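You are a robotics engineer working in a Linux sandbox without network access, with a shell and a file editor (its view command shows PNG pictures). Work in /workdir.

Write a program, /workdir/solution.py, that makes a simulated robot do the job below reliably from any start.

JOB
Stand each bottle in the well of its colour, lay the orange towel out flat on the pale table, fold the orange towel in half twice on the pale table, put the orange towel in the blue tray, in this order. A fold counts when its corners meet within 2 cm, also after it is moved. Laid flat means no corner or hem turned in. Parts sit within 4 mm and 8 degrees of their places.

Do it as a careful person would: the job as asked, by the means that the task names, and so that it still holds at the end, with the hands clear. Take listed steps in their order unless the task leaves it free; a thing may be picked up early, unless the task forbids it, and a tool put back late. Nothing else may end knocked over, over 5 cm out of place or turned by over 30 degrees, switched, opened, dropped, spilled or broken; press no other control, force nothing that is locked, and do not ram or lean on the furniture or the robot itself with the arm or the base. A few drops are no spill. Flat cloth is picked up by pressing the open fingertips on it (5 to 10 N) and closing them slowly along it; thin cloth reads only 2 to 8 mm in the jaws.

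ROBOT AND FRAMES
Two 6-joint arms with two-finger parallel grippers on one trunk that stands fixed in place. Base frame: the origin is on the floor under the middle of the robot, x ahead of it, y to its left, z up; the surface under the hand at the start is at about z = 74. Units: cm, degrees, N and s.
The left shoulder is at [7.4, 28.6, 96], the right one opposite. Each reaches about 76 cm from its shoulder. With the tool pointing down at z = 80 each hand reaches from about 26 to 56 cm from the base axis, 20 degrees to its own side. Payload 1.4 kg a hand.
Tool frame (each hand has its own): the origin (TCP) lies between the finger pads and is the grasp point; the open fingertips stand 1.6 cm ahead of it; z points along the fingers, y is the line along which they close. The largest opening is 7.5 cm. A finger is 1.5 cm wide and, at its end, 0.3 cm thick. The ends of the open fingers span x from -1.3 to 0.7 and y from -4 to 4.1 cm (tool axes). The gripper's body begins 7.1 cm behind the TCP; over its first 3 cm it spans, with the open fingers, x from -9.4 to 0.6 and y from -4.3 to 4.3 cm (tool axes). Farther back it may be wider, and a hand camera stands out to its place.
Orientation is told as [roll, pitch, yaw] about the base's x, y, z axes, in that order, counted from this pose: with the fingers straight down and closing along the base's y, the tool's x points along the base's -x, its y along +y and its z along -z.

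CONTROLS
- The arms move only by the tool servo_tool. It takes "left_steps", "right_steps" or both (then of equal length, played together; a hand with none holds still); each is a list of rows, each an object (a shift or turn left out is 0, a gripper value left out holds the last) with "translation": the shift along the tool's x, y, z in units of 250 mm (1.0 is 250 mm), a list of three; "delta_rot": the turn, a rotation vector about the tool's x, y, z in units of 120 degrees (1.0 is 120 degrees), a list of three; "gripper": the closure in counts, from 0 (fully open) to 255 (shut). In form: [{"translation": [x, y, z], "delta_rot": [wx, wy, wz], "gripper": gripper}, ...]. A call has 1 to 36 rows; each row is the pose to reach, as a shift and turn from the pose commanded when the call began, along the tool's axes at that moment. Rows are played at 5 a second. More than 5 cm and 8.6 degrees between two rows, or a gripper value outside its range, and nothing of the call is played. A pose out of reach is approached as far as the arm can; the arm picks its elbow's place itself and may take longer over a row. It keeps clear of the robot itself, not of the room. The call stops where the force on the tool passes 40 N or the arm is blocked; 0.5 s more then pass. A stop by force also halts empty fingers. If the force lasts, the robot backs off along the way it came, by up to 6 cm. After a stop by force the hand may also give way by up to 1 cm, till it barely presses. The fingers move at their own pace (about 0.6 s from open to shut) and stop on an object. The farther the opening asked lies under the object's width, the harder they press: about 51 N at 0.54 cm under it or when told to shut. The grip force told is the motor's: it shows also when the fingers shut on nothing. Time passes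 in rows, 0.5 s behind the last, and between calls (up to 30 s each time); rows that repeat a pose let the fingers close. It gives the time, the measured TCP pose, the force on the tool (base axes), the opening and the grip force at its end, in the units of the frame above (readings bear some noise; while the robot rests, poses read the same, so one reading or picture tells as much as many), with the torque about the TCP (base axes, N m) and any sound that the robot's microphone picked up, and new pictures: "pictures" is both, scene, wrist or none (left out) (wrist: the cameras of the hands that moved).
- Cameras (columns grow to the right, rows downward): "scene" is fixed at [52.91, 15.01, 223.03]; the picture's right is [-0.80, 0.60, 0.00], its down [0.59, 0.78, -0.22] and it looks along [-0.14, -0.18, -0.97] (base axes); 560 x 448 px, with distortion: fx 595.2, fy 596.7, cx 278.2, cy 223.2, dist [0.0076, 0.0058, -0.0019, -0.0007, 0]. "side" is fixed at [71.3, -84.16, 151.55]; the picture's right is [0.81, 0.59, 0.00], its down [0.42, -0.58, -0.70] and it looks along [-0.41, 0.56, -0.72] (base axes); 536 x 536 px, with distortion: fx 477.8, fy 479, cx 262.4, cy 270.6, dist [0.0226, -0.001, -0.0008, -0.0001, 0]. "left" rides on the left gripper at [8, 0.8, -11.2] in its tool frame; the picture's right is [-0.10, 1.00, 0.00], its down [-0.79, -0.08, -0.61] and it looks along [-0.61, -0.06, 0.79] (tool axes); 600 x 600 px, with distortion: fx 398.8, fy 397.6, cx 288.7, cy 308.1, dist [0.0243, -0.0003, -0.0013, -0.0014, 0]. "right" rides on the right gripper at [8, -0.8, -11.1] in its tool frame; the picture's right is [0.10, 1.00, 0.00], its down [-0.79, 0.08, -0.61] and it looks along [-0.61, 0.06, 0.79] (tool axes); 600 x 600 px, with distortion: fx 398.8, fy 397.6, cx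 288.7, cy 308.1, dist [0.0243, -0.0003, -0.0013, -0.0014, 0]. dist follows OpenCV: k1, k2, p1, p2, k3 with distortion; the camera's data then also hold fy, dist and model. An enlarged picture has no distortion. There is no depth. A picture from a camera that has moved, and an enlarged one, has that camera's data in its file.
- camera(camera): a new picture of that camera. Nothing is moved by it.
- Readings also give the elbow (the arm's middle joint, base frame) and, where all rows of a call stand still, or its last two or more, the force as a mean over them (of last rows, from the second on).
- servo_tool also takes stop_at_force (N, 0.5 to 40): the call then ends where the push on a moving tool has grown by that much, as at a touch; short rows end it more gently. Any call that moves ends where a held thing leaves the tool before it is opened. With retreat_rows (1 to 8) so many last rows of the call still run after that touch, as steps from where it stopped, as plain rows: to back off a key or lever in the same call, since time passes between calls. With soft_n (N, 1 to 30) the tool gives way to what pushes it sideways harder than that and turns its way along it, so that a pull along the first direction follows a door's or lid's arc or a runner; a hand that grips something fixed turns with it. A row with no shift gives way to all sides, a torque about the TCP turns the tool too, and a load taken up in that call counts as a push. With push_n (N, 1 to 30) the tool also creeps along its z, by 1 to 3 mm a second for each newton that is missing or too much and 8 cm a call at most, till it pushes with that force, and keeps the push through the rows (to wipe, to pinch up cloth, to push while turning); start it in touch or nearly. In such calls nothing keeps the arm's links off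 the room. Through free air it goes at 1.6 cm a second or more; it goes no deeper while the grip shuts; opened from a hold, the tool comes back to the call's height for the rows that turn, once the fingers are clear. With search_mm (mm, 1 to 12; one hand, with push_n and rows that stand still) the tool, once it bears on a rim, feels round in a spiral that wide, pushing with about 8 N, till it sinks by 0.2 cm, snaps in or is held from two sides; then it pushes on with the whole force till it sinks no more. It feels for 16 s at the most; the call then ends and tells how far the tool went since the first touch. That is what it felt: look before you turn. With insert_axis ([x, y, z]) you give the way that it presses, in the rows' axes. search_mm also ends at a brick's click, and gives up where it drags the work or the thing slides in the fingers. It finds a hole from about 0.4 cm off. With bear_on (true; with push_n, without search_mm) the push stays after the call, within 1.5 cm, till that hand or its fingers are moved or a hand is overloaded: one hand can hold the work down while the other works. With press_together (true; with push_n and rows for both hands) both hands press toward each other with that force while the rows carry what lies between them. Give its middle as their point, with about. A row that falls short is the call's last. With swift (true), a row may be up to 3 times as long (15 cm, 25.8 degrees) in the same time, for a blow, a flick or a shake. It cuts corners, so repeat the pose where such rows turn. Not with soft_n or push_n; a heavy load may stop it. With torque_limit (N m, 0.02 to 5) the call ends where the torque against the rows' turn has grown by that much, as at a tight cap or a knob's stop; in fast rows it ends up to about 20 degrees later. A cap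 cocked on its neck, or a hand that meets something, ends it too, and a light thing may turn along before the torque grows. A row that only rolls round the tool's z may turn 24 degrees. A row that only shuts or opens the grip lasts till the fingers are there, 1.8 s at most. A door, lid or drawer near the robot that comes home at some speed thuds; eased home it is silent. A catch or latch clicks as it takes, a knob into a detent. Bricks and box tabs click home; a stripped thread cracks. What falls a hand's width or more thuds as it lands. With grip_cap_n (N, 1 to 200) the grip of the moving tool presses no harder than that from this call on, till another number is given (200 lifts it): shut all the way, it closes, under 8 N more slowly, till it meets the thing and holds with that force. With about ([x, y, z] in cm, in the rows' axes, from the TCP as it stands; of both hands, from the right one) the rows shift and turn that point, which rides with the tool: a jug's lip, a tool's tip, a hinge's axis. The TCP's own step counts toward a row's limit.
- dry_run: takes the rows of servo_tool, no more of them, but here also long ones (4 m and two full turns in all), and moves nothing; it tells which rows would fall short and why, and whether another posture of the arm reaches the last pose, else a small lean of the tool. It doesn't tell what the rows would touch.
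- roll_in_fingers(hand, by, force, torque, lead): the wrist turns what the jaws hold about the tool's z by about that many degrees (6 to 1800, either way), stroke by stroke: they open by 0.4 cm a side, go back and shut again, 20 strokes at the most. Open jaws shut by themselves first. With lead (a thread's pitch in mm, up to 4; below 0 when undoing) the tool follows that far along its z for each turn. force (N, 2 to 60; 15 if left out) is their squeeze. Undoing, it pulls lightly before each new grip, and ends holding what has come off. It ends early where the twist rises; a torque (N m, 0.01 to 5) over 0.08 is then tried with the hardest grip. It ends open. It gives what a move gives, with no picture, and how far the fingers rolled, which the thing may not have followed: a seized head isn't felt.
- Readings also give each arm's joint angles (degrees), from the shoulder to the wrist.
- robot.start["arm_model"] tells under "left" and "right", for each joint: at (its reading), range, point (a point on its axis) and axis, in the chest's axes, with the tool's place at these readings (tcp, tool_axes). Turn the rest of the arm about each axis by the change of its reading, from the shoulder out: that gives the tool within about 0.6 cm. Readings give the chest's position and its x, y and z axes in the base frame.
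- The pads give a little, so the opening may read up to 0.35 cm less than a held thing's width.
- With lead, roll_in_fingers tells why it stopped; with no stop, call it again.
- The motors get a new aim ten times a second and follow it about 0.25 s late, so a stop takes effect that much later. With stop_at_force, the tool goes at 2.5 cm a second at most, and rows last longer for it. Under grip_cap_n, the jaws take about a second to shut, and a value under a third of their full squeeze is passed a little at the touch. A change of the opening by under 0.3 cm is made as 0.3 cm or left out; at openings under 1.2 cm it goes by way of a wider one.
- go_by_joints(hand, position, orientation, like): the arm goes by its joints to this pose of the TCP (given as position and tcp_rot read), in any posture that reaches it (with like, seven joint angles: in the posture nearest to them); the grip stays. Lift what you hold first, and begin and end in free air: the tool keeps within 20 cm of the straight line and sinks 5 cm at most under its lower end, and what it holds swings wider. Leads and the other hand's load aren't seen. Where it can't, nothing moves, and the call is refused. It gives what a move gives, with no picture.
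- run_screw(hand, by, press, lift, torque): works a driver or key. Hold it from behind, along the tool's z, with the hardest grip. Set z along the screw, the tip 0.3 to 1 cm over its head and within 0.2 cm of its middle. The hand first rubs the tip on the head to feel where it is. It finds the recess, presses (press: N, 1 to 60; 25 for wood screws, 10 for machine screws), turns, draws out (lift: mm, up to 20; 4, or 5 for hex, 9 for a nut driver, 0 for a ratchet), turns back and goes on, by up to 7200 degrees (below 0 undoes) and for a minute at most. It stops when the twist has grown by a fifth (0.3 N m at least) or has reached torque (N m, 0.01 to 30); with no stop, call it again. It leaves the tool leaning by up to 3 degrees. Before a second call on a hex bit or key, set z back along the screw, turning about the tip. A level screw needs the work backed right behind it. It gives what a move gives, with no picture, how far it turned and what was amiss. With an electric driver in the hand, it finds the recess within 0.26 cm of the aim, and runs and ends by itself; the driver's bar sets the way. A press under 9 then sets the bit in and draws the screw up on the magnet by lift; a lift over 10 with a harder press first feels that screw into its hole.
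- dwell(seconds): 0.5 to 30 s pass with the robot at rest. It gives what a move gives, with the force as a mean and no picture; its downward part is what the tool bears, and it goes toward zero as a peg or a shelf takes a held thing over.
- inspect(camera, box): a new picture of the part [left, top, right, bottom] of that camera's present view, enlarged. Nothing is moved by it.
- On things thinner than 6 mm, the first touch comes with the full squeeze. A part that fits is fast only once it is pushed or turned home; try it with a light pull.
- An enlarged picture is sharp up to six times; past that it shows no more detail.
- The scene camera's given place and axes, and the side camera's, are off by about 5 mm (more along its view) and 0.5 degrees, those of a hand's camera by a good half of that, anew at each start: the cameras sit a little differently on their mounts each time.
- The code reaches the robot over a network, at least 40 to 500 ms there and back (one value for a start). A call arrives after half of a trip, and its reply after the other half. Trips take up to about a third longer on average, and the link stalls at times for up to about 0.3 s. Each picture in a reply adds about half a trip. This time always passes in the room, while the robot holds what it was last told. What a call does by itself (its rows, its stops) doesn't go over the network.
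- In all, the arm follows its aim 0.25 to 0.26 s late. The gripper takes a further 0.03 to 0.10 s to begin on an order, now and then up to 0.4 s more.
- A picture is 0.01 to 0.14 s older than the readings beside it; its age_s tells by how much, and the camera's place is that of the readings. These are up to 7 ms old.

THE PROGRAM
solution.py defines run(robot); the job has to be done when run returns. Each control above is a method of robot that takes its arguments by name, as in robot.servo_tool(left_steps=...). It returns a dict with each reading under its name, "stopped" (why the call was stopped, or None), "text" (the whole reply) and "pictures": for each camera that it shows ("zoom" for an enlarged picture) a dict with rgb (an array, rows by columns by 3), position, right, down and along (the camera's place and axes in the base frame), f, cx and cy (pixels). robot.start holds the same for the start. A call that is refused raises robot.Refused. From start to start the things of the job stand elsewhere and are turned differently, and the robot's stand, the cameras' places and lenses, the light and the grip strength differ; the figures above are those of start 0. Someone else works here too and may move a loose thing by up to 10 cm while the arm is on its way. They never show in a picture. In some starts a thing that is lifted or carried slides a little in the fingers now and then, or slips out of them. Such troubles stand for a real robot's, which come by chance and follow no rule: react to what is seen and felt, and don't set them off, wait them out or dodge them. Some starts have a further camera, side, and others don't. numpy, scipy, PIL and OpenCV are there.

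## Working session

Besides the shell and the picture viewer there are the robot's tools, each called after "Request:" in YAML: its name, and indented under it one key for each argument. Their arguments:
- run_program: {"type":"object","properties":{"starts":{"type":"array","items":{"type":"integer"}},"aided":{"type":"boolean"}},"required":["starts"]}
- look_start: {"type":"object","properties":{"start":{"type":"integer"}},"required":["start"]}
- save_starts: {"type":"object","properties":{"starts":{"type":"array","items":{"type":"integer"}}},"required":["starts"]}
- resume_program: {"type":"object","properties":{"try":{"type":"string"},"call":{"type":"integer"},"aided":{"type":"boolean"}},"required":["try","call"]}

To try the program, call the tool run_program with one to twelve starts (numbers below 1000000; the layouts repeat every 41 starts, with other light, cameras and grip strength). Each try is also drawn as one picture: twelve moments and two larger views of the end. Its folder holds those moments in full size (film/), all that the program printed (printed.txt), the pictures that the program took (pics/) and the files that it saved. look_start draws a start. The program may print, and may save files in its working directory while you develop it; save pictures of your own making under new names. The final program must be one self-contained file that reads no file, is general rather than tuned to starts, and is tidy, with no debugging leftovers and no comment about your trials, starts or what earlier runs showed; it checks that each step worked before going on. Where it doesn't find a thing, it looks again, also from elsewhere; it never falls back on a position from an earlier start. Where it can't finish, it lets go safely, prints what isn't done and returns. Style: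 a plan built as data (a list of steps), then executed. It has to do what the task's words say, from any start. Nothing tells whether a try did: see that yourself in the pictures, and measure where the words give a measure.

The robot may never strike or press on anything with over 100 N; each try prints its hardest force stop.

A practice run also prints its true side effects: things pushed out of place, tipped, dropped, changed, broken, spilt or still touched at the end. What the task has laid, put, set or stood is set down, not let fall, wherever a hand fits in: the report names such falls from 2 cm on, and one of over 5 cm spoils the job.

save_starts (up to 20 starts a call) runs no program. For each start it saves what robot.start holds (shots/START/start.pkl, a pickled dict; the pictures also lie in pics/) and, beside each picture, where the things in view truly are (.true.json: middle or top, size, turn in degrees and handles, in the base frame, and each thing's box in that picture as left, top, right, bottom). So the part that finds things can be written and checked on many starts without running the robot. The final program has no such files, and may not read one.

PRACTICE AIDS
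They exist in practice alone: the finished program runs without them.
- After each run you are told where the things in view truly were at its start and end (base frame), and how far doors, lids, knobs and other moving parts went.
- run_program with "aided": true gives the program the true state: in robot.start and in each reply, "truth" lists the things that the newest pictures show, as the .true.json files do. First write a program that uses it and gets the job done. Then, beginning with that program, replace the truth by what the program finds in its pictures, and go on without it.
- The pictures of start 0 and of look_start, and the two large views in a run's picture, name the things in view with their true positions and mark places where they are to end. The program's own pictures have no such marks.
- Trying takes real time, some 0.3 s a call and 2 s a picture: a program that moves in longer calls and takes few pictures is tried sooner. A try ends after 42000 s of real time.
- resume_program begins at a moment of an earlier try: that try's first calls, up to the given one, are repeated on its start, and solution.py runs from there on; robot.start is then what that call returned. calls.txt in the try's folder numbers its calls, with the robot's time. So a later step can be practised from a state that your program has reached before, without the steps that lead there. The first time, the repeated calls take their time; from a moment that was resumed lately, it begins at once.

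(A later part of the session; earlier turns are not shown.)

```bash
cd /workdir; python3 dev/p2.py 078 079 080 | cut -c1-170
```

```text
078_start1
078_start10
  276 table  L [ 0.8 -0.6] [ 0.8 -0.6] w 10.6 gap 1.0 | R [-0.6  0.7] [-0.2  0.6] w 11.0 gap 0.9 | len 29.3 29.4 29.3 top 3.3
  305 tray   L [ 2.8 -0.6] [ 2.9  1.3] w 12.7 gap 3.2 | R [-0.2  0.2] [-0.1  0.3] w 10.9 gap 0.3 | len 27.6 27.2 29.2 top 3.7
078_start11
  304 table  L [ 0.8 -0.1] [ 2.5 -0.9] w 12.6 gap 2.6 | R [ 0.0 -0.4] [ 0.4  0.1] w 11.2 gap 0.6 | len 29.4 28.9 28.7 top 3.4
078_start12
  365 table  L [-0.0 -0.5] [ 0.3 -0.1] w 11.5 gap 0.6 | R [ 0.3 -0.4] [ 1.5 -0.1] w 11.9 gap 1.5 | len 29.5 28.6 29.4 top 3.2
078_start13
  339 table  L [-1.1 -0.1] [ 0.0  0.0] w 11.4 gap 1.1 | R [-0.9 -0.2] [ 1.9 -1.1] w 12.4 gap 3.0 | len 29.5 29.2 28.5 top 3.0
078_start2
  452 table  L [-0.1 -0.3] [ 1.1 -1.1] w 12.2 gap 1.6 | R [-0.6 -0.6] [ 0.0  0.6] w 11.1 gap 1.3 | len 29.4 28.5 29.0 top 3.1
078_start3
  280 table  L [-0.2  0.4] [-0.2  0.4] w 11.0 gap 0.4 | R [ 0.2 -1.0] [ 0.0  0.0] w 10.7 gap 1.0 | len 29.6 29.0 30.0 top 3.2
  307 tray   L [ 2.9 -0.2] [ 5.1 -0.6] w 14.4 gap 5.1 | R [-0.0  0.2] [ 0.2  0.4] w 10.6 gap 0.4 | len 29.2 29.2 29.2 top 3.8
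078_start4
  289 table  L [ 0.8 -0.6] [ 0.8 -0.6] w 11.0 gap 1.1 | R [-0.3 -0.1] [ 0.3  0.1] w 11.2 gap 0.6 | len 29.6 28.9 29.0 top 3.5
  316 tray   L [ 1.9 -0.9] [ 2.9  0.6] w 12.3 gap 3.0 | R [-0.4  0.6] [ 0.1  0.6] w 10.8 gap 0.8 | len 28.3 28.0 29.5 top 4.0
078_start5
  318 table  L [ 0.1 -1.5] [ 0.0  0.0] w 11.1 gap 1.5 | R [-0.0 -0.4] [ 0.5  0.5] w 11.0 gap 1.0 | len 29.0 27.2 29.5 top 3.9
  346 tray   L [ 1.5 -0.7] [ 2.9  0.9] w 12.5 gap 3.0 | R [-0.1 -0.1] [ 0.2  0.8] w 10.7 gap 0.9 | len 27.9 27.0 29.6 top 3.7
  357 tray   L [ 1.5 -0.6] [ 2.9  0.9] w 12.5 gap 3.1 | R [ 0.0 -0.1] [ 0.2  0.9] w 10.6 gap 1.0 | len 27.7 27.0 29.6 top 3.7
078_start6
  391 table  L [ 0.3 -0.3] [ 2.0 -0.6] w 12.4 gap 2.1 | R [ 0.0  0.0] [ 1.8  0.4] w 12.8 gap 1.8 | len 29.5 29.2 29.3 top 2.8
078_start7
  314 table  L [ 0.5 -0.3] [ 1.9 -0.9] w 11.3 gap 2.1 | R [-0.3  0.2] [ 0.3  0.1] w 11.5 gap 0.6 | len 29.4 29.3 28.5 top 3.4
  344 tray   L [ 1.2  0.8] [ 3.1  1.3] w 12.6 gap 3.4 | R [-0.5  0.9] [-0.0  0.5] w 11.1 gap 1.0 | len 27.7 29.3 29.5 top 3.5
078_start9
  345 table  L [ 0.4 -1.7] [ 0.0  0.0] w 11.3 gap 1.7 | R [-1.3  1.0] [ 0.4  0.8] w 11.7 gap 1.7 | len 29.3 28.7 30.0 top 3.4
079_start1
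  121 table  L [ 0.3 -0.5] [ 0.0  0.0] w 11.6 gap 0.6 | R [ 0.0  0.0] [ 0.0  0.0] w 11.1 gap 0.0 | len 29.4 28.9 29.4 top 3.4
  140 table  L [ 0.3  0.3] [ 0.3  0.3] w 12.3 gap 0.4 | R [-0.2 -0.1] [ 0.0  0.0] w 12.3 gap 0.2 | len 28.1 28.3 28.4 top 2.9
079_start10
  129 table  L [-0.1 -0.0] [ 0.0  0.0] w 11.5 gap 0.1 | R [-0.7 -0.5] [ 0.0  0.0] w 11.5 gap 0.9 | len 29.6 29.0 29.6 top 3.3
  148 table  L [ 0.4  0.5] [ 0.4  0.5] w 12.7 gap 0.6 | R [-0.4 -0.0] [ 0.0  0.0] w 12.1 gap 0.4 | len 27.6 28.1 28.1 top 3.0
  166 table  L [ 1.1  0.2] [ 2.5  0.9] w 13.1 gap 2.6 | R [-0.6  1.1] [-0.6  1.1] w 10.5 gap 1.2 | len 27.7 29.0 29.7 top 3.4
079_start11
  121 table  L [ 0.1  0.1] [ 0.1  0.1] w 11.2 gap 0.1 | R [ 0.1 -0.4] [ 0.0  0.0] w 11.0 gap 0.4 | len 29.6 29.3 29.7 top 3.3
  141 table  L [ 0.9  0.3] [ 0.0  2.8] w 11.0 gap 2.8 | R [ 0.3 -0.1] [ 0.3 -0.1] w 11.3 gap 0.3 | len 27.0 27.2 29.7 top 3.2
079_start12
079_start13
  120 table  L [ 0.7 -1.0] [ 0.0  0.0] w 11.3 gap 1.2 | R [-0.3  0.2] [ 0.0  0.0] w 10.7 gap 0.4 | len 29.6 28.8 29.6 top 3.3
079_start2
079_start3
079_start4
  121 table  L [ 0.4 -0.7] [ 0.0  0.0] w 11.2 gap 0.8 | R [-0.8  0.5] [ 0.0  0.0] w 11.6 gap 0.9 | len 29.0 28.8 29.0 top 3.3
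  140 table  L [ 0.7 -0.7] [-0.8  1.2] w 11.0 gap 2.4 | R [-0.5  0.7] [-0.5  0.7] w 10.9 gap 0.8 | len 27.3 27.4 29.2 top 3.5
079_start5
  136 table  L [ 0.3 -0.2] [ 0.0  0.0] w 11.1 gap 0.4 | R [-0.1 -0.3] [ 0.0  0.0] w 11.3 gap 0.3 | len 29.1 28.5 29.1 top 3.2
  155 table  L [ 1.4 -0.2] [ 2.3  0.9] w 12.9 gap 2.5 | R [-0.2  0.1] [ 0.0  0.0] w 11.8 gap 0.2 | len 28.3 28.2 29.2 top 3.0
  174 table  L [ 1.4 -0.5] [ 2.1  1.2] w 12.9 gap 2.5 | R [ 0.1  0.5] [ 0.1  0.5] w 11.6 gap 0.5 | len 25.7 25.7 27.5 top 3.6
  192 table  L [ 1.9 -1.6] [ 2.0  1.2] w 12.7 gap 2.8 | R [ 0.4 -1.4] [ 2.4 -0.8] w 11.5 gap 2.5 | len 28.3 25.5 28.7 top 3.4
079_start6
  167 table  L [ 0.6 -0.4] [ 0.6 -0.4] w 11.8 gap 0.7 | R [ 0.0  0.4] [ 0.0  0.4] w 11.3 gap 0.4 | len 29.5 29.6 29.6 top 3.4
  191 table  L [ 3.0 -0.6] [ 3.0 -0.6] w 14.1 gap 3.0 | R [ 1.4 -0.3] [ 1.4 -0.3] w 12.7 gap 1.4 | len 28.4 27.6 27.6 top 3.4
  209 table  L [ 3.4  0.1] [ 3.4  0.1] w 12.9 gap 3.4 | R [ 1.8 -1.6] [ 5.4 -0.2] w 14.2 gap 5.4 | len 28.9 27.5 28.9 top 3.1
  232 table  L [13.8 -5.4] [15.1 -2.7] w 15.1 gap 15.3 | R [ 1.9  2.5] [ 4.9  4.3] w 12.9 gap 6.5 | len 28.2 24.5 28.8 top 3.5
  251 table  L [-18.9  -0.7] [-5.9  7.1] w 9.0 gap 18.9 | R [-2.3  0.4] [ 0.0  0.0] w 12.2 gap 2.3 | len 22.9 26.4 30.0 top 4.4
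079_start7
  120 table  L [ 0.4 -0.2] [ 0.4 -0.2] w 11.5 gap 0.4 | R [-0.1 -0.5] [ 0.0  0.0] w 11.2 gap 0.5 | len 29.3 28.6 29.1 top 3.6
  139 table  L [ 3.8 -1.3] [ 5.9  0.4] w 15.0 gap 5.9 | R [ 0.1  1.5] [ 0.1  1.5] w 10.6 gap 1.5 | len 27.3 27.5 29.5 top 3.4
079_start9
080_start1
  352 table  L [ 0.2 -0.4] [ 0.0  0.0] w 11.2 gap 0.4 | R [ 0.0 -0.5] [ 0.0  0.0] w 11.3 gap 0.5 | len 29.8 28.9 29.8 top 3.2
  391 table  L [ 0.3 -0.1] [ 0.3 -0.1] w 11.5 gap 0.3 | R [-0.4 -0.0] [ 0.0  0.0] w 11.2 gap 0.4 | len 29.5 29.3 29.3 top 3.7
  410 tray   L [ 0.3 -0.0] [ 0.3 -0.0] w 11.6 gap 0.3 | R [-0.4 -0.1] [ 0.0  0.0] w 11.4 gap 0.4 | len 29.5 29.4 29.5 top 3.6
080_start10
  279 table  L [ 0.7 -0.4] [ 0.7 -0.4] w 11.9 gap 0.8 | R [-0.3 -0.4] [ 0.0  0.0] w 11.3 gap 0.4 | len 29.2 28.4 28.8 top 3.4
  333 tray   L [ 0.8  1.0] [ 0.8  1.0] w 12.0 gap 1.3 | R [-0.5 -0.1] [ 0.0  0.0] w 11.2 gap 0.5 | len 28.2 29.1 29.2 top 3.7
  347 tray   L [ 0.8  1.0] [ 0.8  1.0] w 12.0 gap 1.3 | R [-0.5  0.0] [ 0.0  0.0] w 11.3 gap 0.5 | len 28.2 29.2 29.2 top 3.7
080_start11
  222 table  L [ 0.1 -0.1] [ 0.0  0.0] w 11.2 gap 0.1 | R [-0.7  0.4] [ 0.0  0.0] w 11.8 gap 0.8 | len 29.2 29.5 29.2 top 3.2
  261 table  L [ 0.2  0.0] [ 0.2  0.0] w 11.4 gap 0.2 | R [-0.8  0.2] [ 0.0  0.0] w 11.9 gap 0.8 | len 28.7 28.9 28.7 top 3.7
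  280 tray   L [ 0.2 -0.0] [ 0.2 -0.0] w 11.4 gap 0.2 | R [-0.9  0.3] [ 0.0  0.0] w 12.0 gap 0.9 | len 28.8 29.0 28.8 top 3.6
080_start12
  373 table  L [ 0.2 -1.0] [ 0.0  0.0] w 11.2 gap 1.0 | R [-1.0  0.8] [ 1.3 -0.6] w 12.4 gap 2.7 | len 29.7 29.6 29.1 top 3.3
080_start13
  315 table  L [ 0.1 -1.1] [ 0.0  0.0] w 11.4 gap 1.1 | R [-0.6  0.6] [ 0.9 -0.3] w 12.2 gap 1.7 | len 29.2 28.7 28.9 top 3.3
  354 table  L [ 0.9  0.2] [ 0.9  0.2] w 11.3 gap 0.9 | R [-0.7  0.2] [ 0.5 -0.3] w 11.6 gap 1.3 | len 28.3 28.6 28.1 top 3.7
  370 tray   L [ 1.0  0.1] [ 1.0  0.1] w 11.4 gap 1.0 | R [-0.8  0.2] [ 0.5 -0.3] w 11.6 gap 1.3 | len 28.4 28.8 28.3 top 3.6
080_start2
  327 table  L [ 0.3 -0.2] [ 0.0  0.0] w 12.0 gap 0.4 | R [-0.4  0.2] [ 0.0  0.0] w 12.1 gap 0.4 | len 28.9 28.9 28.9 top 3.1
080_start3
  467 table  L [ 0.6 -0.4] [ 0.6 -0.4] w 11.8 gap 0.7 | R [-0.3  0.5] [-0.3  0.5] w 10.8 gap 0.6 | len 29.6 29.6 29.6 top 3.7
080_start4
  279 table  L [ 0.2 -1.0] [ 0.0  0.0] w 11.1 gap 1.0 | R [-1.2  0.2] [ 0.0  0.0] w 11.4 gap 1.2 | len 29.5 28.7 29.5 top 3.2
  319 table  L [ 0.1 -0.1] [ 0.1 -0.1] w 11.4 gap 0.1 | R [-1.5  0.7] [ 0.0  0.0] w 11.6 gap 1.6 | len 28.6 29.2 28.5 top 3.8
  338 tray   L [ 0.2 -0.1] [ 0.2 -0.1] w 11.7 gap 0.2 | R [-1.5  0.6] [ 0.0  0.0] w 11.9 gap 1.6 | len 28.6 29.1 28.5 top 3.7
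080_start5
  332 table  L [ 0.0 -0.7] [ 0.0  0.0] w 12.0 gap 0.7 | R [-0.8 -0.3] [ 0.7 -0.5] w 11.8 gap 1.5 | len 29.4 28.5 28.9 top 3.5
  373 table  L [ 1.4  0.7] [ 1.4  0.7] w 11.7 gap 1.6 | R [-0.5  0.2] [ 0.7 -0.2] w 11.6 gap 1.3 | len 28.2 29.1 28.7 top 4.0
  388 tray   L [ 1.3  0.7] [ 1.3  0.7] w 12.0 gap 1.5 | R [-0.6  0.3] [ 0.5 -0.1] w 11.6 gap 1.2 | len 28.2 29.2 28.8 top 3.9
080_start6
  258 table  L [-0.1 -0.8] [ 0.0  0.0] w 12.1 gap 0.8 | R [-0.2  0.3] [-0.2  0.3] w 10.5 gap 0.4 | len 29.5 29.0 29.9 top 3.4
080_start7
  271 table  L [ 0.1  0.2] [ 0.1  0.2] w 10.2 gap 0.2 | R [ 0.0  0.1] [ 0.0  0.1] w 11.7 gap 0.1 | len 29.4 29.7 29.7 top 4.1
  359 table  L [ 0.5  0.4] [  3.4  28.9] w 13.6 gap 29.1 | R [ 0.8 -0.3] [-2.1 28.2] w 10.7 gap 28.7 | len 28.7 28.7 28.7 top 3.7
080_start9
```

```bash
cd /workdir && grep -n "green" runs/081_start18/log.txt | head -24 | cut -c1-220; awk '/^\[(12[0-9]|13[0-9]) /' runs/081_start18/log.txt | cut -c1-250 | head -50
```

```text
33:[24 41s] pieces green [0.49] 0
34:[24 41s] bottle green [20.91 13.26 74.9 ] [0. 0. 1.]
101:[74 119s] INSERT green 1.19 left [ 0.  0. -1.] 5.0
103:[76 123s] pieces green [0.1, 0.54] 0
104:[76 123s] before grip green [-1.29  0.23  0.  ]
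107:[78 128s] TROUBLE the left hand missed the green bottle 
115:[82 137s] pieces green [0.54] 0
116:[82 137s] bottle green [20.46 13.11 74.  ] [0. 0. 1.]
118:[82 137s] INSERT green 1.19 left [ 0.  0. -1.] 5.0
120:[84 146s] pieces green [0.09] 0
121:[84 146s] before grip green [-0.57  0.78  0.  ]
124:[86 151s] TROUBLE the left hand missed the green bottle 
132:[90 159s] pieces green [0.55] 0
133:[90 159s] bottle green [20.4  13.12 74.  ] [0. 0. 1.]
170:[116 214s] pieces green [0.43] 0
171:[116 214s] bottle green [21.01 13.4  74.  ] [0. 0. 1.]
214:[148 270s] INSERT green 1.31 left [ 0.  0. -1.] 5.0
216:[150 274s] pieces green [0.07, 1.11] 0
217:[150 274s] before grip green [-0.91  0.8   0.  ]
220:[152 279s] TROUBLE the left hand missed the green bottle 
226:[156 287s] pieces green [0.56] 0
227:[156 287s] bottle green [20.41 13.17 74.  ] [0. 0. 1.]
229:[156 287s] INSERT green 1.35 left [ 0.  0. -1.] 5.0
231:[158 296s] pieces green [0.09] 0
[120 227s]    mv l tip [44.05 29.24 74.81] err [-0.23  0.12 -0.12] 0.36 F [-2.6  0.5  2. ] w 5.01   
[121 229s]    mv l tip [43.91 29.3  74.79] err [-0.35  0.18 -0.13] 0.45 F [-0.1  0.  -0.7] w 2.73 {'grip_cap_n': 40}  
[122 230s]    mv l tip [43.98 29.15 88.69] err [-0.29  0.02 -0.69] 0.68 F [ 1.9 -0.5 -1.5] w 2.73   
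[123 234s]    mv l tip [47.24 20.66 89.92] err [0.25 0.17 0.59] 0.61 F [ 0.2 -0.9  1.1] w 2.73   
[124 235s]    mv l tip [46.57 20.16 79.01] err [ 0.   -0.18  0.09] 0.23 F [-1.3  0.3  1. ] w 2.73   
[125 236s]    mv l tip [46.61 20.17 77.83] err [ 0.05 -0.17  0.05] 0.26 F [-2.  -1.1  0.2] w 2.73   
[125 236s] lowered 1.04 [0.18 0.05 1.01]
[126 238s]    mv l tip [46.79 19.89 77.63] err [ 0.2  -0.43  0.89] 2.71 F [-3.7  0.2  7.3] w 2.73   
[126 238s] lowered -0.1 [0.62 0.2  0.78]
[127 239s]    mv l tip [46.67 20.05 77.8 ] err [ 0.11 -0.28  0.31] 1.58 F [ 2.5  1.4 -0.6] w 2.73   
[128 240s]    mv l tip [46.65 20.08 77.65] err [ 0.1  -0.25  0.17] 1.09 F [ 0.1 -0.2 -0.5] w 3.93 {'grip_cap_n': 200}  
[129 241s]    mv l tip [46.77 20.01 81.94] err [ 0.23 -0.32 -0.04] 0.99 F [ 0.3 -0.8 -1.7] w 3.93   
[130 243s]    mv l tip [46.65 20.   87.78] err [ 0.12 -0.33 -0.25] 0.99 F [ 1.2 -0.1 -0.4] w 3.93   
[130 243s] INSERT blue 1.19 left [ 0.  0. -1.] 5.0
[131 249s]    mv l tip [46.92 20.78 88.95] err [-0.04 -0.1   0.04] 0.72 F [ 5.6 -1.7  0.5] w 5.01   
[132 249s] pieces blue [0.07] 0
[132 249s] before grip blue [ 0.02 -0.37  0.  ]
[133 251s]    mv l tip [46.99 20.35 77.9 ] err [ 0.01 -0.16  0.3 ] 0.86 F [-0.9  0.8  1.6] w 5.01   
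[134 253s]    mv l tip [46.98 20.37 77.74] err [ 0.02 -0.14  0.15] 0.64 F [0.1 0.3 0.3] w 2.79 {'grip_cap_n': 40}  
[135 255s]    mv l tip [46.72 20.48 88.99] err [-0.25 -0.03  0.08] 0.5 F [-0.3  1.1 -1.9] w 2.79   
[136 257s]    mv l tip [34.94 18.37 88.87] err [ 0.01 -0.01 -0.03] 0.69 F [ 2.6 -1.   0.5] w 2.79   
[137 257s] holder fit 893 928 0.13 [-0.11 -0.17  0.08  0.04  0.26 -0.18]
[138 259s]    mv l tip [34.74 18.08 82.96] err [-0.06  0.02  0.23] 0.71 F [1.  0.4 0.8] w 2.79   
[139 259s] holder fit 832 871 0.13 [-0.13  0.05  0.06  0.21 -0.41  0.17]
```

```bash
cd /workdir && awk '/^\[(27[0-9]|28[0-9]|29[0-3]) /' runs/081_start20/log.txt | cut -c1-420 | head -60; cat src/p2_reach.py
```

```text
[270 444s]    mv l tip [27.63 -1.93 74.04] err [-0.37  0.14 -0.26] 0.82 F [-3.7  0.5  7.6] w 0.69 {'push_n': 6, 'insert_axis': [0.10438521064158734, -0.05233595624294383, 0.9931589376748556]}  ['stops so far: 1, the hardest at 40 N']
[271 448s]    mv r tip [ 28.44 -24.71  74.08] err [-0.43  0.64 -0.29] 2.56 F [ 0.  -0.2  5.6] w 0.43 {'push_n': 6, 'insert_axis': [-0.2076267550713758, -0.05233595624294383, 0.9768070834421029]}  ['stops so far: 1, the hardest at 40 N']
[271 448s] dragged [array([-0.4 ,  0.08, -0.64]), array([-0.43,  1.07, -0.5 ])] [0.69, 0.43]
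[272 450s]    mv l tip [28.04 -2.06 77.05] err [ 0.35 -0.17 -0.46] 0.57 F [-0.3 -0.3 -1. ] w 0.33   ['stops so far: 1, the hardest at 40 N']
[272 450s]    mv r tip [ 29.06 -25.22  77.15] err [ 0.58 -0.47 -0.43] 0.87 F [-0.3 -0.9 -1.4] w 0.4   ['stops so far: 1, the hardest at 40 N']
[272 450s] layers [0.33, 0.4] [array([ 4.28, -2.64,  0.67]), array([4.15, 2.74, 0.58])]
[272 450s]   carry [('l', array([28.01, -1.51, 83.  ]), array([0., 0., 0.])), ('r', array([ 29.08, -25.77,  83.  ]), array([0., 0., 0.]))] 0.05
[272 450s]   carry [('l', array([24.52, -1.66, 94.  ]), array([0., 0., 0.])), ('r', array([ 25.59, -25.93,  94.  ]), array([0., 0., 0.]))] 0.15
[273 452s]    mv l tip [24.59 -1.93 94.19] err [ 0.07 -0.3   0.22] 0.51 F [-1.1  2.7 -1.6] w 0.33   ['stops so far: 1, the hardest at 40 N']
[273 452s]    mv r tip [ 25.49 -25.8   94.14] err [-0.09  0.13  0.14] 0.33 F [-1.   1.9 -1. ] w 0.4   ['stops so far: 1, the hardest at 40 N']
[274 452s] far edge [ 56.14 -12.38  74.  ] [-12.99  -0.64   0.  ] -0.59
[274 452s]   carry [('l', array([33.35, -0.58, 90.  ]), array([0., 0., 0.])), ('r', array([ 33.71, -24.87,  90.  ]), array([0., 0., 0.]))] 0.08
[274 452s]   carry [('l', array([42.35, -0.45, 87.5 ]), array([0., 0., 0.])), ('r', array([ 42.71, -24.74,  87.5 ]), array([0., 0., 0.]))] 0.13
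[274 452s]   carry [('l', array([48.35, -0.37, 80.5 ]), array([  0., -15.,   0.])), ('r', array([ 48.71, -24.65,  80.5 ]), array([0., 0., 0.]))] 0.39
[275 457s]    mv l tip [48.09 -0.39 80.51] err [-0.22 -0.05  0.01] 0.55 F [-1.2  1.6  0.9] w 0.3   ['stops so far: 1, the hardest at 40 N']
[275 457s]    mv r tip [ 48.54 -24.7   80.59] err [-0.17 -0.04  0.08] 0.4 F [-3.6  0.6  0.1] w 0.4   ['stops so far: 1, the hardest at 40 N']
[275 457s]   carry [('l', array([51.35, -0.32, 76.  ]), array([  0., -15.,   0.])), ('r', array([ 51.71, -24.61,  76.  ]), array([0., 0., 0.]))] 0.3
[276 459s]    mv l tip [51.32 -0.42 76.18] err [-0.   -0.13  0.19] 0.32 F [-4.7  4.3  0.2] w 0.3   ['stops so far: 1, the hardest at 40 N']
[276 459s]    mv r tip [ 51.58 -24.73  76.16] err [-0.14 -0.12  0.16] 0.4 F [-3.8  1.5  0.1] w 0.4   ['stops so far: 1, the hardest at 40 N']
[277 461s]    mv l tip [53.79 -0.17 77.04] err [0.1  0.08 0.31] 0.59 F [-6.3  4.6  0.1] w 5.51   ['stops so far: 1, the hardest at 40 N']
[277 461s]    mv r tip [ 54.02 -24.74  76.14] err [-0.2  -0.14  0.01] 0.25 F [-2.9 -0.2  0.4] w 5.54   ['stops so far: 1, the hardest at 40 N']
[278 464s]    mv l tip [56.27 -0.05 75.9 ] err [-0.7 -1.3 -4.8] 13.2 F [-27.9  13.5  18. ] w 5.45  stopped in row 11 (left hand): the force on the tool passed its limit at 74 N (the readings are from after the stop); the commanded pose is now the measured one ['stops so far: 2, the hardest at 74 N']
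[278 464s]    mv r tip [ 57.26 -24.73  76.07] err [-1.4  -0.18 -4.08] 0.16 F [ 4.  -0.5 -0.7] w 5.54  stopped in row 11 (left hand): the force on the tool passed its limit at 74 N (the readings are from after the stop); the commanded pose is now the measured one ['stops so far: 2, the hardest at 74 N']
[279 466s]    mv l tip [52.06  4.04 75.5 ] err [ -0.7    0.78 -12.99] 13.6 F [ 6.3 -5.8 -2. ] w 5.51  stopped in row 3 (left hand): the arm was blocked; the commanded pose is now the measured one ['stops so far: 3, the hardest at 74 N']
[279 466s]    mv r tip [ 56.19 -25.    80.24] err [ 1.96 -0.33 -7.77] 0.09 F [-1.9  0.   0.2] w 5.54  stopped in row 3 (left hand): the arm was blocked; the commanded pose is now the measured one ['stops so far: 3, the hardest at 74 N']
[280 467s]    mv l tip [51.31  4.6  76.87] err [ -1.42   1.36 -11.69] 15.09 F [ 13.8 -12.7   0. ] w 5.51  stopped in row 2 (left hand): the force on the tool passed its limit at 40 N (the readings are from after the stop); the commanded pose is now the measured one ['stops so far: 4, the hardest at 74 N']
[281 468s]    mv r tip [ 54.42 -24.76  88.02] err [ 0.15 -0.04  0.01] 0.1 F [ 0.7 -0.9 -1.1] w 5.54   ['stops so far: 4, the hardest at 74 N']
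[282 469s]    mv l tip [51.8   4.31 78.91] err [ 3.48 -3.52 -8.92] 2.18 F [-1.7  1.5 -0.7] w 5.51  stopped in row 2 (left hand): the arm was blocked; the commanded pose is now the measured one ['left hand out of reach, approached as far as the arm can: row 1 (row 1: joint 3 at its end (1 is at the shoulder); short by 3.1 cm and 0.0 degrees)', 'stops so far: 5, the hardest at 74 N']
[283 470s]    mv l tip [51.6   4.48 79.81] err [ 3.28 -3.33 -8.04] 1.88 F [-3.4  3.3 -2.7] w 5.51   ['left hand out of reach, approached as far as the arm can: row 1 (row 1: joint 3 at its end (1 is at the shoulder); short by 2.2 cm and 0.0 degrees)', 'stops so far: 5, the hardest at 74 N']
[284 471s]    mv l tip [50.64  3.83 80.56] err [ 43.84  -1.97 -17.35] 30.27 F [-2.6  3.6 -1.5] w 5.51   ['left hand out of reach, approached as far as the arm can: row 1 (row 1: joint 3 at its end (1 is at the shoulder); short by 2.0 cm and 1.0 degrees)', 'stops so far: 5, the hardest at 74 N']
[284 471s]    mv r tip [ 53.38 -28.82  88.92] err [47.81 24.74 -9.11] 20.42 F [ 6.4 -0.4  0.6] w 5.54   ['left hand out of reach, approached as far as the arm can: row 1 (row 1: joint 3 at its end (1 is at the shoulder); short by 2.0 cm and 1.0 degrees)', 'stops so far: 5, the hardest at 74 N']
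[284 471s] TROUBLE out of reach 
[285 472s]    mv r tip [ 53.29 -28.83  88.9 ] err [-0.09 -0.01 -0.02] 0.21 F [ 2.6 -0.9  0.1] w 5.05   ['stops so far: 5, the hardest at 74 N']
[286 474s]    mv l tip [50.64  3.84 80.78] err [ 0.3  -0.25  0.24] 0.31 F [ 2.6 -2.   1.7] w 5.02   ['stops so far: 5, the hardest at 74 N']
[287 475s]    mv l tip [50.47  4.04 80.89] err [ 2.83 -3.01 -7.06] 0.5 F [ 2.3 -2.2  0. ] w 5.02   ['left hand out of reach, approached as far as the arm can: row 1 (row 1: joint 3, 4 at its end (1 is at the shoulder); short by 4.0 cm and 0.0 degrees)', 'stops so far: 5, the hardest at 74 N']
[288 476s]    mv l tip [50.49  4.1  81.22] err [ 2.85 -2.94 -6.73] 0.42 F [ 1.9 -1.7  0.3] w 5.02   ['left hand out of reach, approached as far as the arm can: row 1 (row 1: joint 3, 4 at its end (1 is at the shoulder); short by 3.6 cm and 0.0 degrees)', 'stops so far: 5, the hardest at 74 N']
[289 476s]    mv l tip [50.36  4.14 81.19] err [ 0.16 -0.23 -0.02] 0.27 F [ 1.2 -1.7 -0.1] w 5.02   ['stops so far: 5, the hardest at 74 N']
[289 476s]    mv r tip [ 53.29 -28.83  88.9 ] err [-0.1  -0.01 -0.02] 0.22 F [ 1.7 -0.7 -0.3] w 5.05   ['stops so far: 5, the hardest at 74 N']
[290 477s]    mv l tip [50.12  4.42 82.27] err [ 2.9  -3.12 -5.69] 0.63 F [-1.4  2.8 -0.7] w 5.02   ['left hand out of reach, approached as far as the arm can: row 1 (row 1: joint 3, 4 at its end (1 is at the shoulder); short by 3.0 cm and 0.0 degrees)', 'stops so far: 5, the hardest at 74 N']
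[291 478s]    mv l tip [50.15  4.39 82.3 ] err [ 2.93 -3.15 -5.65] 0.53 F [-2.1  3.1 -2.8] w 5.02   ['left hand out of reach, approached as far as the arm can: row 1 (row 1: joint 3, 4 at its end (1 is at the shoulder); short by 3.5 cm and 0.0 degrees)', 'stops so far: 5, the hardest at 74 N']
[292 479s]    mv l tip [50.27  3.97 82.74] err [ 43.43  -1.78 -15.18] 30.12 F [ 2.3 -2.3  2.5] w 5.02   ['left hand out of reach, approached as far as the arm can: row 1 (row 1: joint 3, 4 at its end (1 is at the shoulder); short by 2.6 cm and 2.0 degrees)', 'stops so far: 5, the hardest at 74 N']
[292 479s]    mv r tip [ 51.9  -32.33  89.67] err [46.2  21.33 -8.36] 19.47 F [ 5.3 -1.7  1.2] w 5.05   ['left hand out of reach, approached as far as the arm can: row 1 (row 1: joint 3, 4 at its end (1 is at the shoulder); short by 2.6 cm and 2.0 degrees)', 'stops so far: 5, the hardest at 74 N']
[292 479s] TROUBLE out of reach 
[293 481s]    mv r tip [ 51.77 -32.35  89.71] err [-0.13 -0.01  0.04] 0.11 F [ 1.8 -1.1  0.8] w 5.05   ['stops so far: 5, the hardest at 74 N']
# ---------------------------------------------------------------- reaching past things

# berth is the further room that a hand's bulk leaves, as its shape is known less well than the fingers'.
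Box = namedtuple("Box", "pose half rounding berth", defaults=[0.0])


def ball(centre, radius):
    return Box(Pose(centre, np.eye(3)), np.zeros(3), radius)


def box_distance(box, points):
    over = np.abs(local(box.pose, points)) - box.half
    return norm(np.maximum(over, 0)) + np.minimum(over.max(-1), 0) - box.rounding


# The plate that bears the arms, the mast between them, and the unseen corner behind the left one.
OWN_BODY = [Box(frame([0, 0, 82.5], 0), np.array([16.7, 60, 3.7]), 0),
            Box(frame([-6, 0, 125], 0), np.array([4, 3, 40]), 2),
            Box(frame([-20, 46, 120], 0), np.array([20, 6, 30]), 0)]
ARM_RADIUS = 4.6
# Distance from the fingertip, and the finger's breadth and thickness there.
FINGER_SHAPE = [(0.15, 1.5, 0.3), (1, 1.9, 0.45), (2, 2.4, 0.7), (3, 3.5, 1), (4, 4.8, 1.4),
                (5.5, 7, 2.2)]
# Balls (x, y, z, radius) for the gripper's body, its motor, the wrist and the camera.
HAND_BULK = ([(x, y, -7.4, 1.5) for x in (-0.8, -4.4, -8) for y in (-3.1, 0, 3.1)]
             + [(-4.4, 0, -11.5, 3.3), (*WRIST, 3.5), (4, 0, -11.5, 1.5), (8.9, 0, -12.3, 2.3)])
# A few large balls for the room that the hands leave each other.
HAND_ROOM = [(0, 0, -1, 3.5), (-4.8, 0, -7.5, 8.3), (*WRIST, 4), (8.9, 0, -12.3, 4.2)]


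def hand_balls(opening=None):
    """Balls that stand for a hand; without an opening, for shut fingers and only coarsely."""
    if opening is None:
        return [(0, 0, 0.6, 1), (-1, 0, -3, 2.2)] + HAND_BULK
    return [(0.7 - thick / 2 - share * (broad - thick), side * (opening + thick) / 2,
             FINGERTIP[2] - back, thick / 2) for back, broad, thick in FINGER_SHAPE
            for share in (0, 0.5, 1) for side in (-1, 1)] + HAND_BULK


def arm_balls(hand, poses, balls):
    """Centres and radii of a hand's balls in these poses, and of seven more for the forearm."""
    balls = np.array(balls, float)
    elbow, end, motor, _ = skeleton(hand, inverse(hand, poses))
    centres = poses.p[..., None, :] + balls[:, :3] @ np.swapaxes(poses.R, -1, -2)
    return (np.concatenate([centres, motor[..., None, :], np.linspace(end, elbow, 6, axis=-2)], -2),
            np.r_[balls[:, 3], [3.8] * 7])


def clearance(hand, poses, obstacles, opening=None, other=None):
    """For each pose, the least gap to the table, the obstacles, the robot and the other hand."""
    centres, radii = arm_balls(hand, poses, hand_balls(opening))
    bulk = np.arange(len(radii), 0, -1) <= 7 + len(HAND_BULK)
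    gaps = [box_distance(box, centres) - radii - box.berth * bulk for box in OWN_BODY + obstacles]
    gaps.append((centres[..., 2] - TABLE_Z - radii)[..., bulk])
    near = centres[..., :-7, :] - shoulder(hand)
    for link in (centres[..., -1:, :] - shoulder(hand), -10 * UP):
        share = np.clip((near * link).sum(-1) / (link * link).sum(-1), 0, 1)
        gaps.append(norm(near - share[..., None] * link) - ARM_RADIUS - radii[:-7])
    if other is not None:
        centres, radii = arm_balls(hand, poses, HAND_ROOM)
        others, sizes = arm_balls(opposite(hand), other, HAND_ROOM)
        gaps.append((norm(centres[..., None, :] - others) - sizes).min(-1) - radii)
    return np.min([gap.min(-1) for gap in gaps], axis=0)


def opposite(hand):
    return "right" if hand == "left" else "left"


def tightness(gap):
    return np.where(gap > 0.15, 5 * np.clip(1 - gap / 2.5, 0, 1) ** 2, np.inf)


def awkwardness(rig, hand, poses, obstacles, opening=None, other=None):
    """A cost for each pose that rises near obstacles and the joints' ends, to infinity."""
    slack = rig.arms[hand].slack(poses) - 2 * rig.declined
    if rig.declined:
        obstacles = obstacles + [OWN_BODY[0]._replace(rounding=1.5 + 0.7 * rig.declined)]
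    cost = np.where(slack > 1.5, 4 * np.clip(1 - slack / 14, 0, 1) ** 2, np.inf)
    fit = np.isfinite(cost)
    if fit.any():
        cost[fit] += tightness(clearance(hand, chosen(poses, fit), obstacles, opening, other))
    return cost


def swing(hand, a, b, count):
    """Waypoints from pose a to pose b, with all joints turning evenly."""
    return [forward(hand, q)
            for q in np.linspace(inverse(hand, a), inverse(hand, b), count + 1)[1:]]


def route(rig, hand, goal, obstacles):
    """Six waypoints that take a raised hand to a raised goal, clear of the obstacles."""
    arm = rig.arms[hand]
    straight = arm.between(arm.aim, goal, np.arange(1, 7) / 6)
    ends = inverse(hand, stacked([arm.aim, goal]))
    ways = [swing(hand, arm.aim, goal, 6), [chosen(straight, k) for k in range(6)]]
    for facing in (-20 * HANDS[hand], ends[:, 0].mean()):
        ahead = forward(hand, [facing, 12, 96, 62, 0, ends[:, 5].mean()])
        ways.append(swing(hand, arm.aim, ahead, 3) + swing(hand, ahead, goal, 3))

    def risk(way):
        poses = stacked([pose for a, b in zip([arm.aim] + way, way) for pose in swing(hand, a, b, 2)])
        room = np.minimum(clearance(hand, poses, obstacles, arm.opening),
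                          3 + poses.p[:, 2] - min(arm.aim.p[2], goal.p[2], TRAVEL_Z + 3))
        return round(np.sum(np.maximum(1.5 - room, 0) ** 3))

    return min(ways, key=risk)


def approach(rig, goals, obstacles, **options):
    """Take raised hands to raised goals: together, or else one after the other, or else back again."""
    def ways(hands):
        return {hand: route(rig, hand, goals[hand], obstacles) for hand in hands}

    def astray(hand):
        return norm(rig.arms[hand].pose.p - goals[hand].p) > 2

    starts = {hand: rig.arms[hand].aim for hand in goals}
    stopped = rig.move(ways(goals), **options)
    if stopped == OUT_OF_REACH:
        for hand in (*goals, *goals):
            stopped = rig.move(ways([hand]), **options)
    for hand in filter(astray, goals):
        stopped = stopped or rig.move({hand: [goals[hand]]}, **options)
    if stopped or any(map(astray, goals)):
        for hand, start in starts.items():
            rig.move({hand: route(rig, hand, start, obstacles)})
        raise Trouble(stopped or "the arms are in each other's way")


def descend(rig, hand, goal, tolerance):
    """Ease a hand straight down to its goal."""
    above = rig.arms[hand].pose.p[2] - goal.p[2]
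    if above > 2:
        rig.go(hand, *(shifted(goal, z * UP) for z in (0.6 * above, 1.2, 0)))
    rig.settle(hand, goal, tolerance)


def raise_hands(rig, obstacles, hands=tuple(HANDS)):
    """Draw low hands up to the height at which they pass over everything."""
    ways = {}
    for hand in hands:
        arm = rig.arms[hand]
        rise = TRAVEL_Z - placed(arm.aim, FINGERTIP)[2]
        if rise > 1:
            shift = at_height(combinations((-6, -3, 0, 3, 6), (-6, -3, 0, 3, 6)).T, rise)
            turns = np.tile(arm.aim.R, (len(shift), 1, 1))
            cost = norm(shift[:, :2]) + sum(np.minimum(awkwardness(
                rig, hand, Pose(arm.aim.p + share * shift, turns), obstacles, arm.opening), 30)
                for share in (0.3, 0.6, 1))
            ways[hand] = [shifted(arm.aim, shift[cost.argmin()])]
    if ways and rig.move(ways):
        for hand, way in ways.items():
            rig.move({hand: way})


# Joint angles that hold an arm over the robot's own plate, or folded back behind it.
RESTING = {
    "left": [(-60, -3, 103, 70, 0, 0), (-85, -3, 103, 70, 0, 0), (-6, -55, 135, -60, 0, 0)],
    "right": [(-50, -3, 103, 70, 0, 0), (-90, -3, 103, 70, 0, 0), (-115, -3, 103, 70, 0, 0)],
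}


def make_way(rig, hand, obstacles):
    """Rest a raised hand on its own side, unless it is there already."""
    if HANDS[hand] * rig.arms[hand].pose.p[1] < 25:
        rest = max(RESTING[hand], key=lambda q: -abs(q[0] - 40 * HANDS[hand]))
        approach(rig, {hand: forward(hand, rest)}, obstacles)


def hidden_by(hand, pose, eye, points):
    """Which points an arm in this pose hides from the eye."""
    centres, radii = arm_balls(hand, pose, hand_balls())
    centres = np.vstack([centres, np.linspace(centres[-1], shoulder(hand), 6)]) - eye
    widths = np.arcsin(np.minimum((np.r_[radii, [ARM_RADIUS] * 6] + 1.5) / norm(centres), 1))
    return (unit(points - eye) @ unit(centres).T > np.cos(widths)).any(-1)


def behind_arms(rig, points):
    return np.any([hidden_by(hand, arm.pose, rig.scene.pose.p, points)
                   for hand, arm in rig.arms.items()], axis=0)


def clear_view(rig, points, obstacles, hands=tuple(HANDS)):
    """Rest those arms that hide any of these points from the scene camera; they must be raised."""
    ways = {}
    for hand in hands:
        now = inverse(hand, rig.arms[hand].aim)
        best = min([now] + RESTING[hand], key=lambda q: 1e-4 * np.abs(now - q).max()
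                   + hidden_by(hand, forward(hand, q), rig.scene.pose.p, points).mean())
        if best is not now:
            ways[hand] = route(rig, hand, forward(hand, best), obstacles)
    if ways:
        rig.travel(ways)
```

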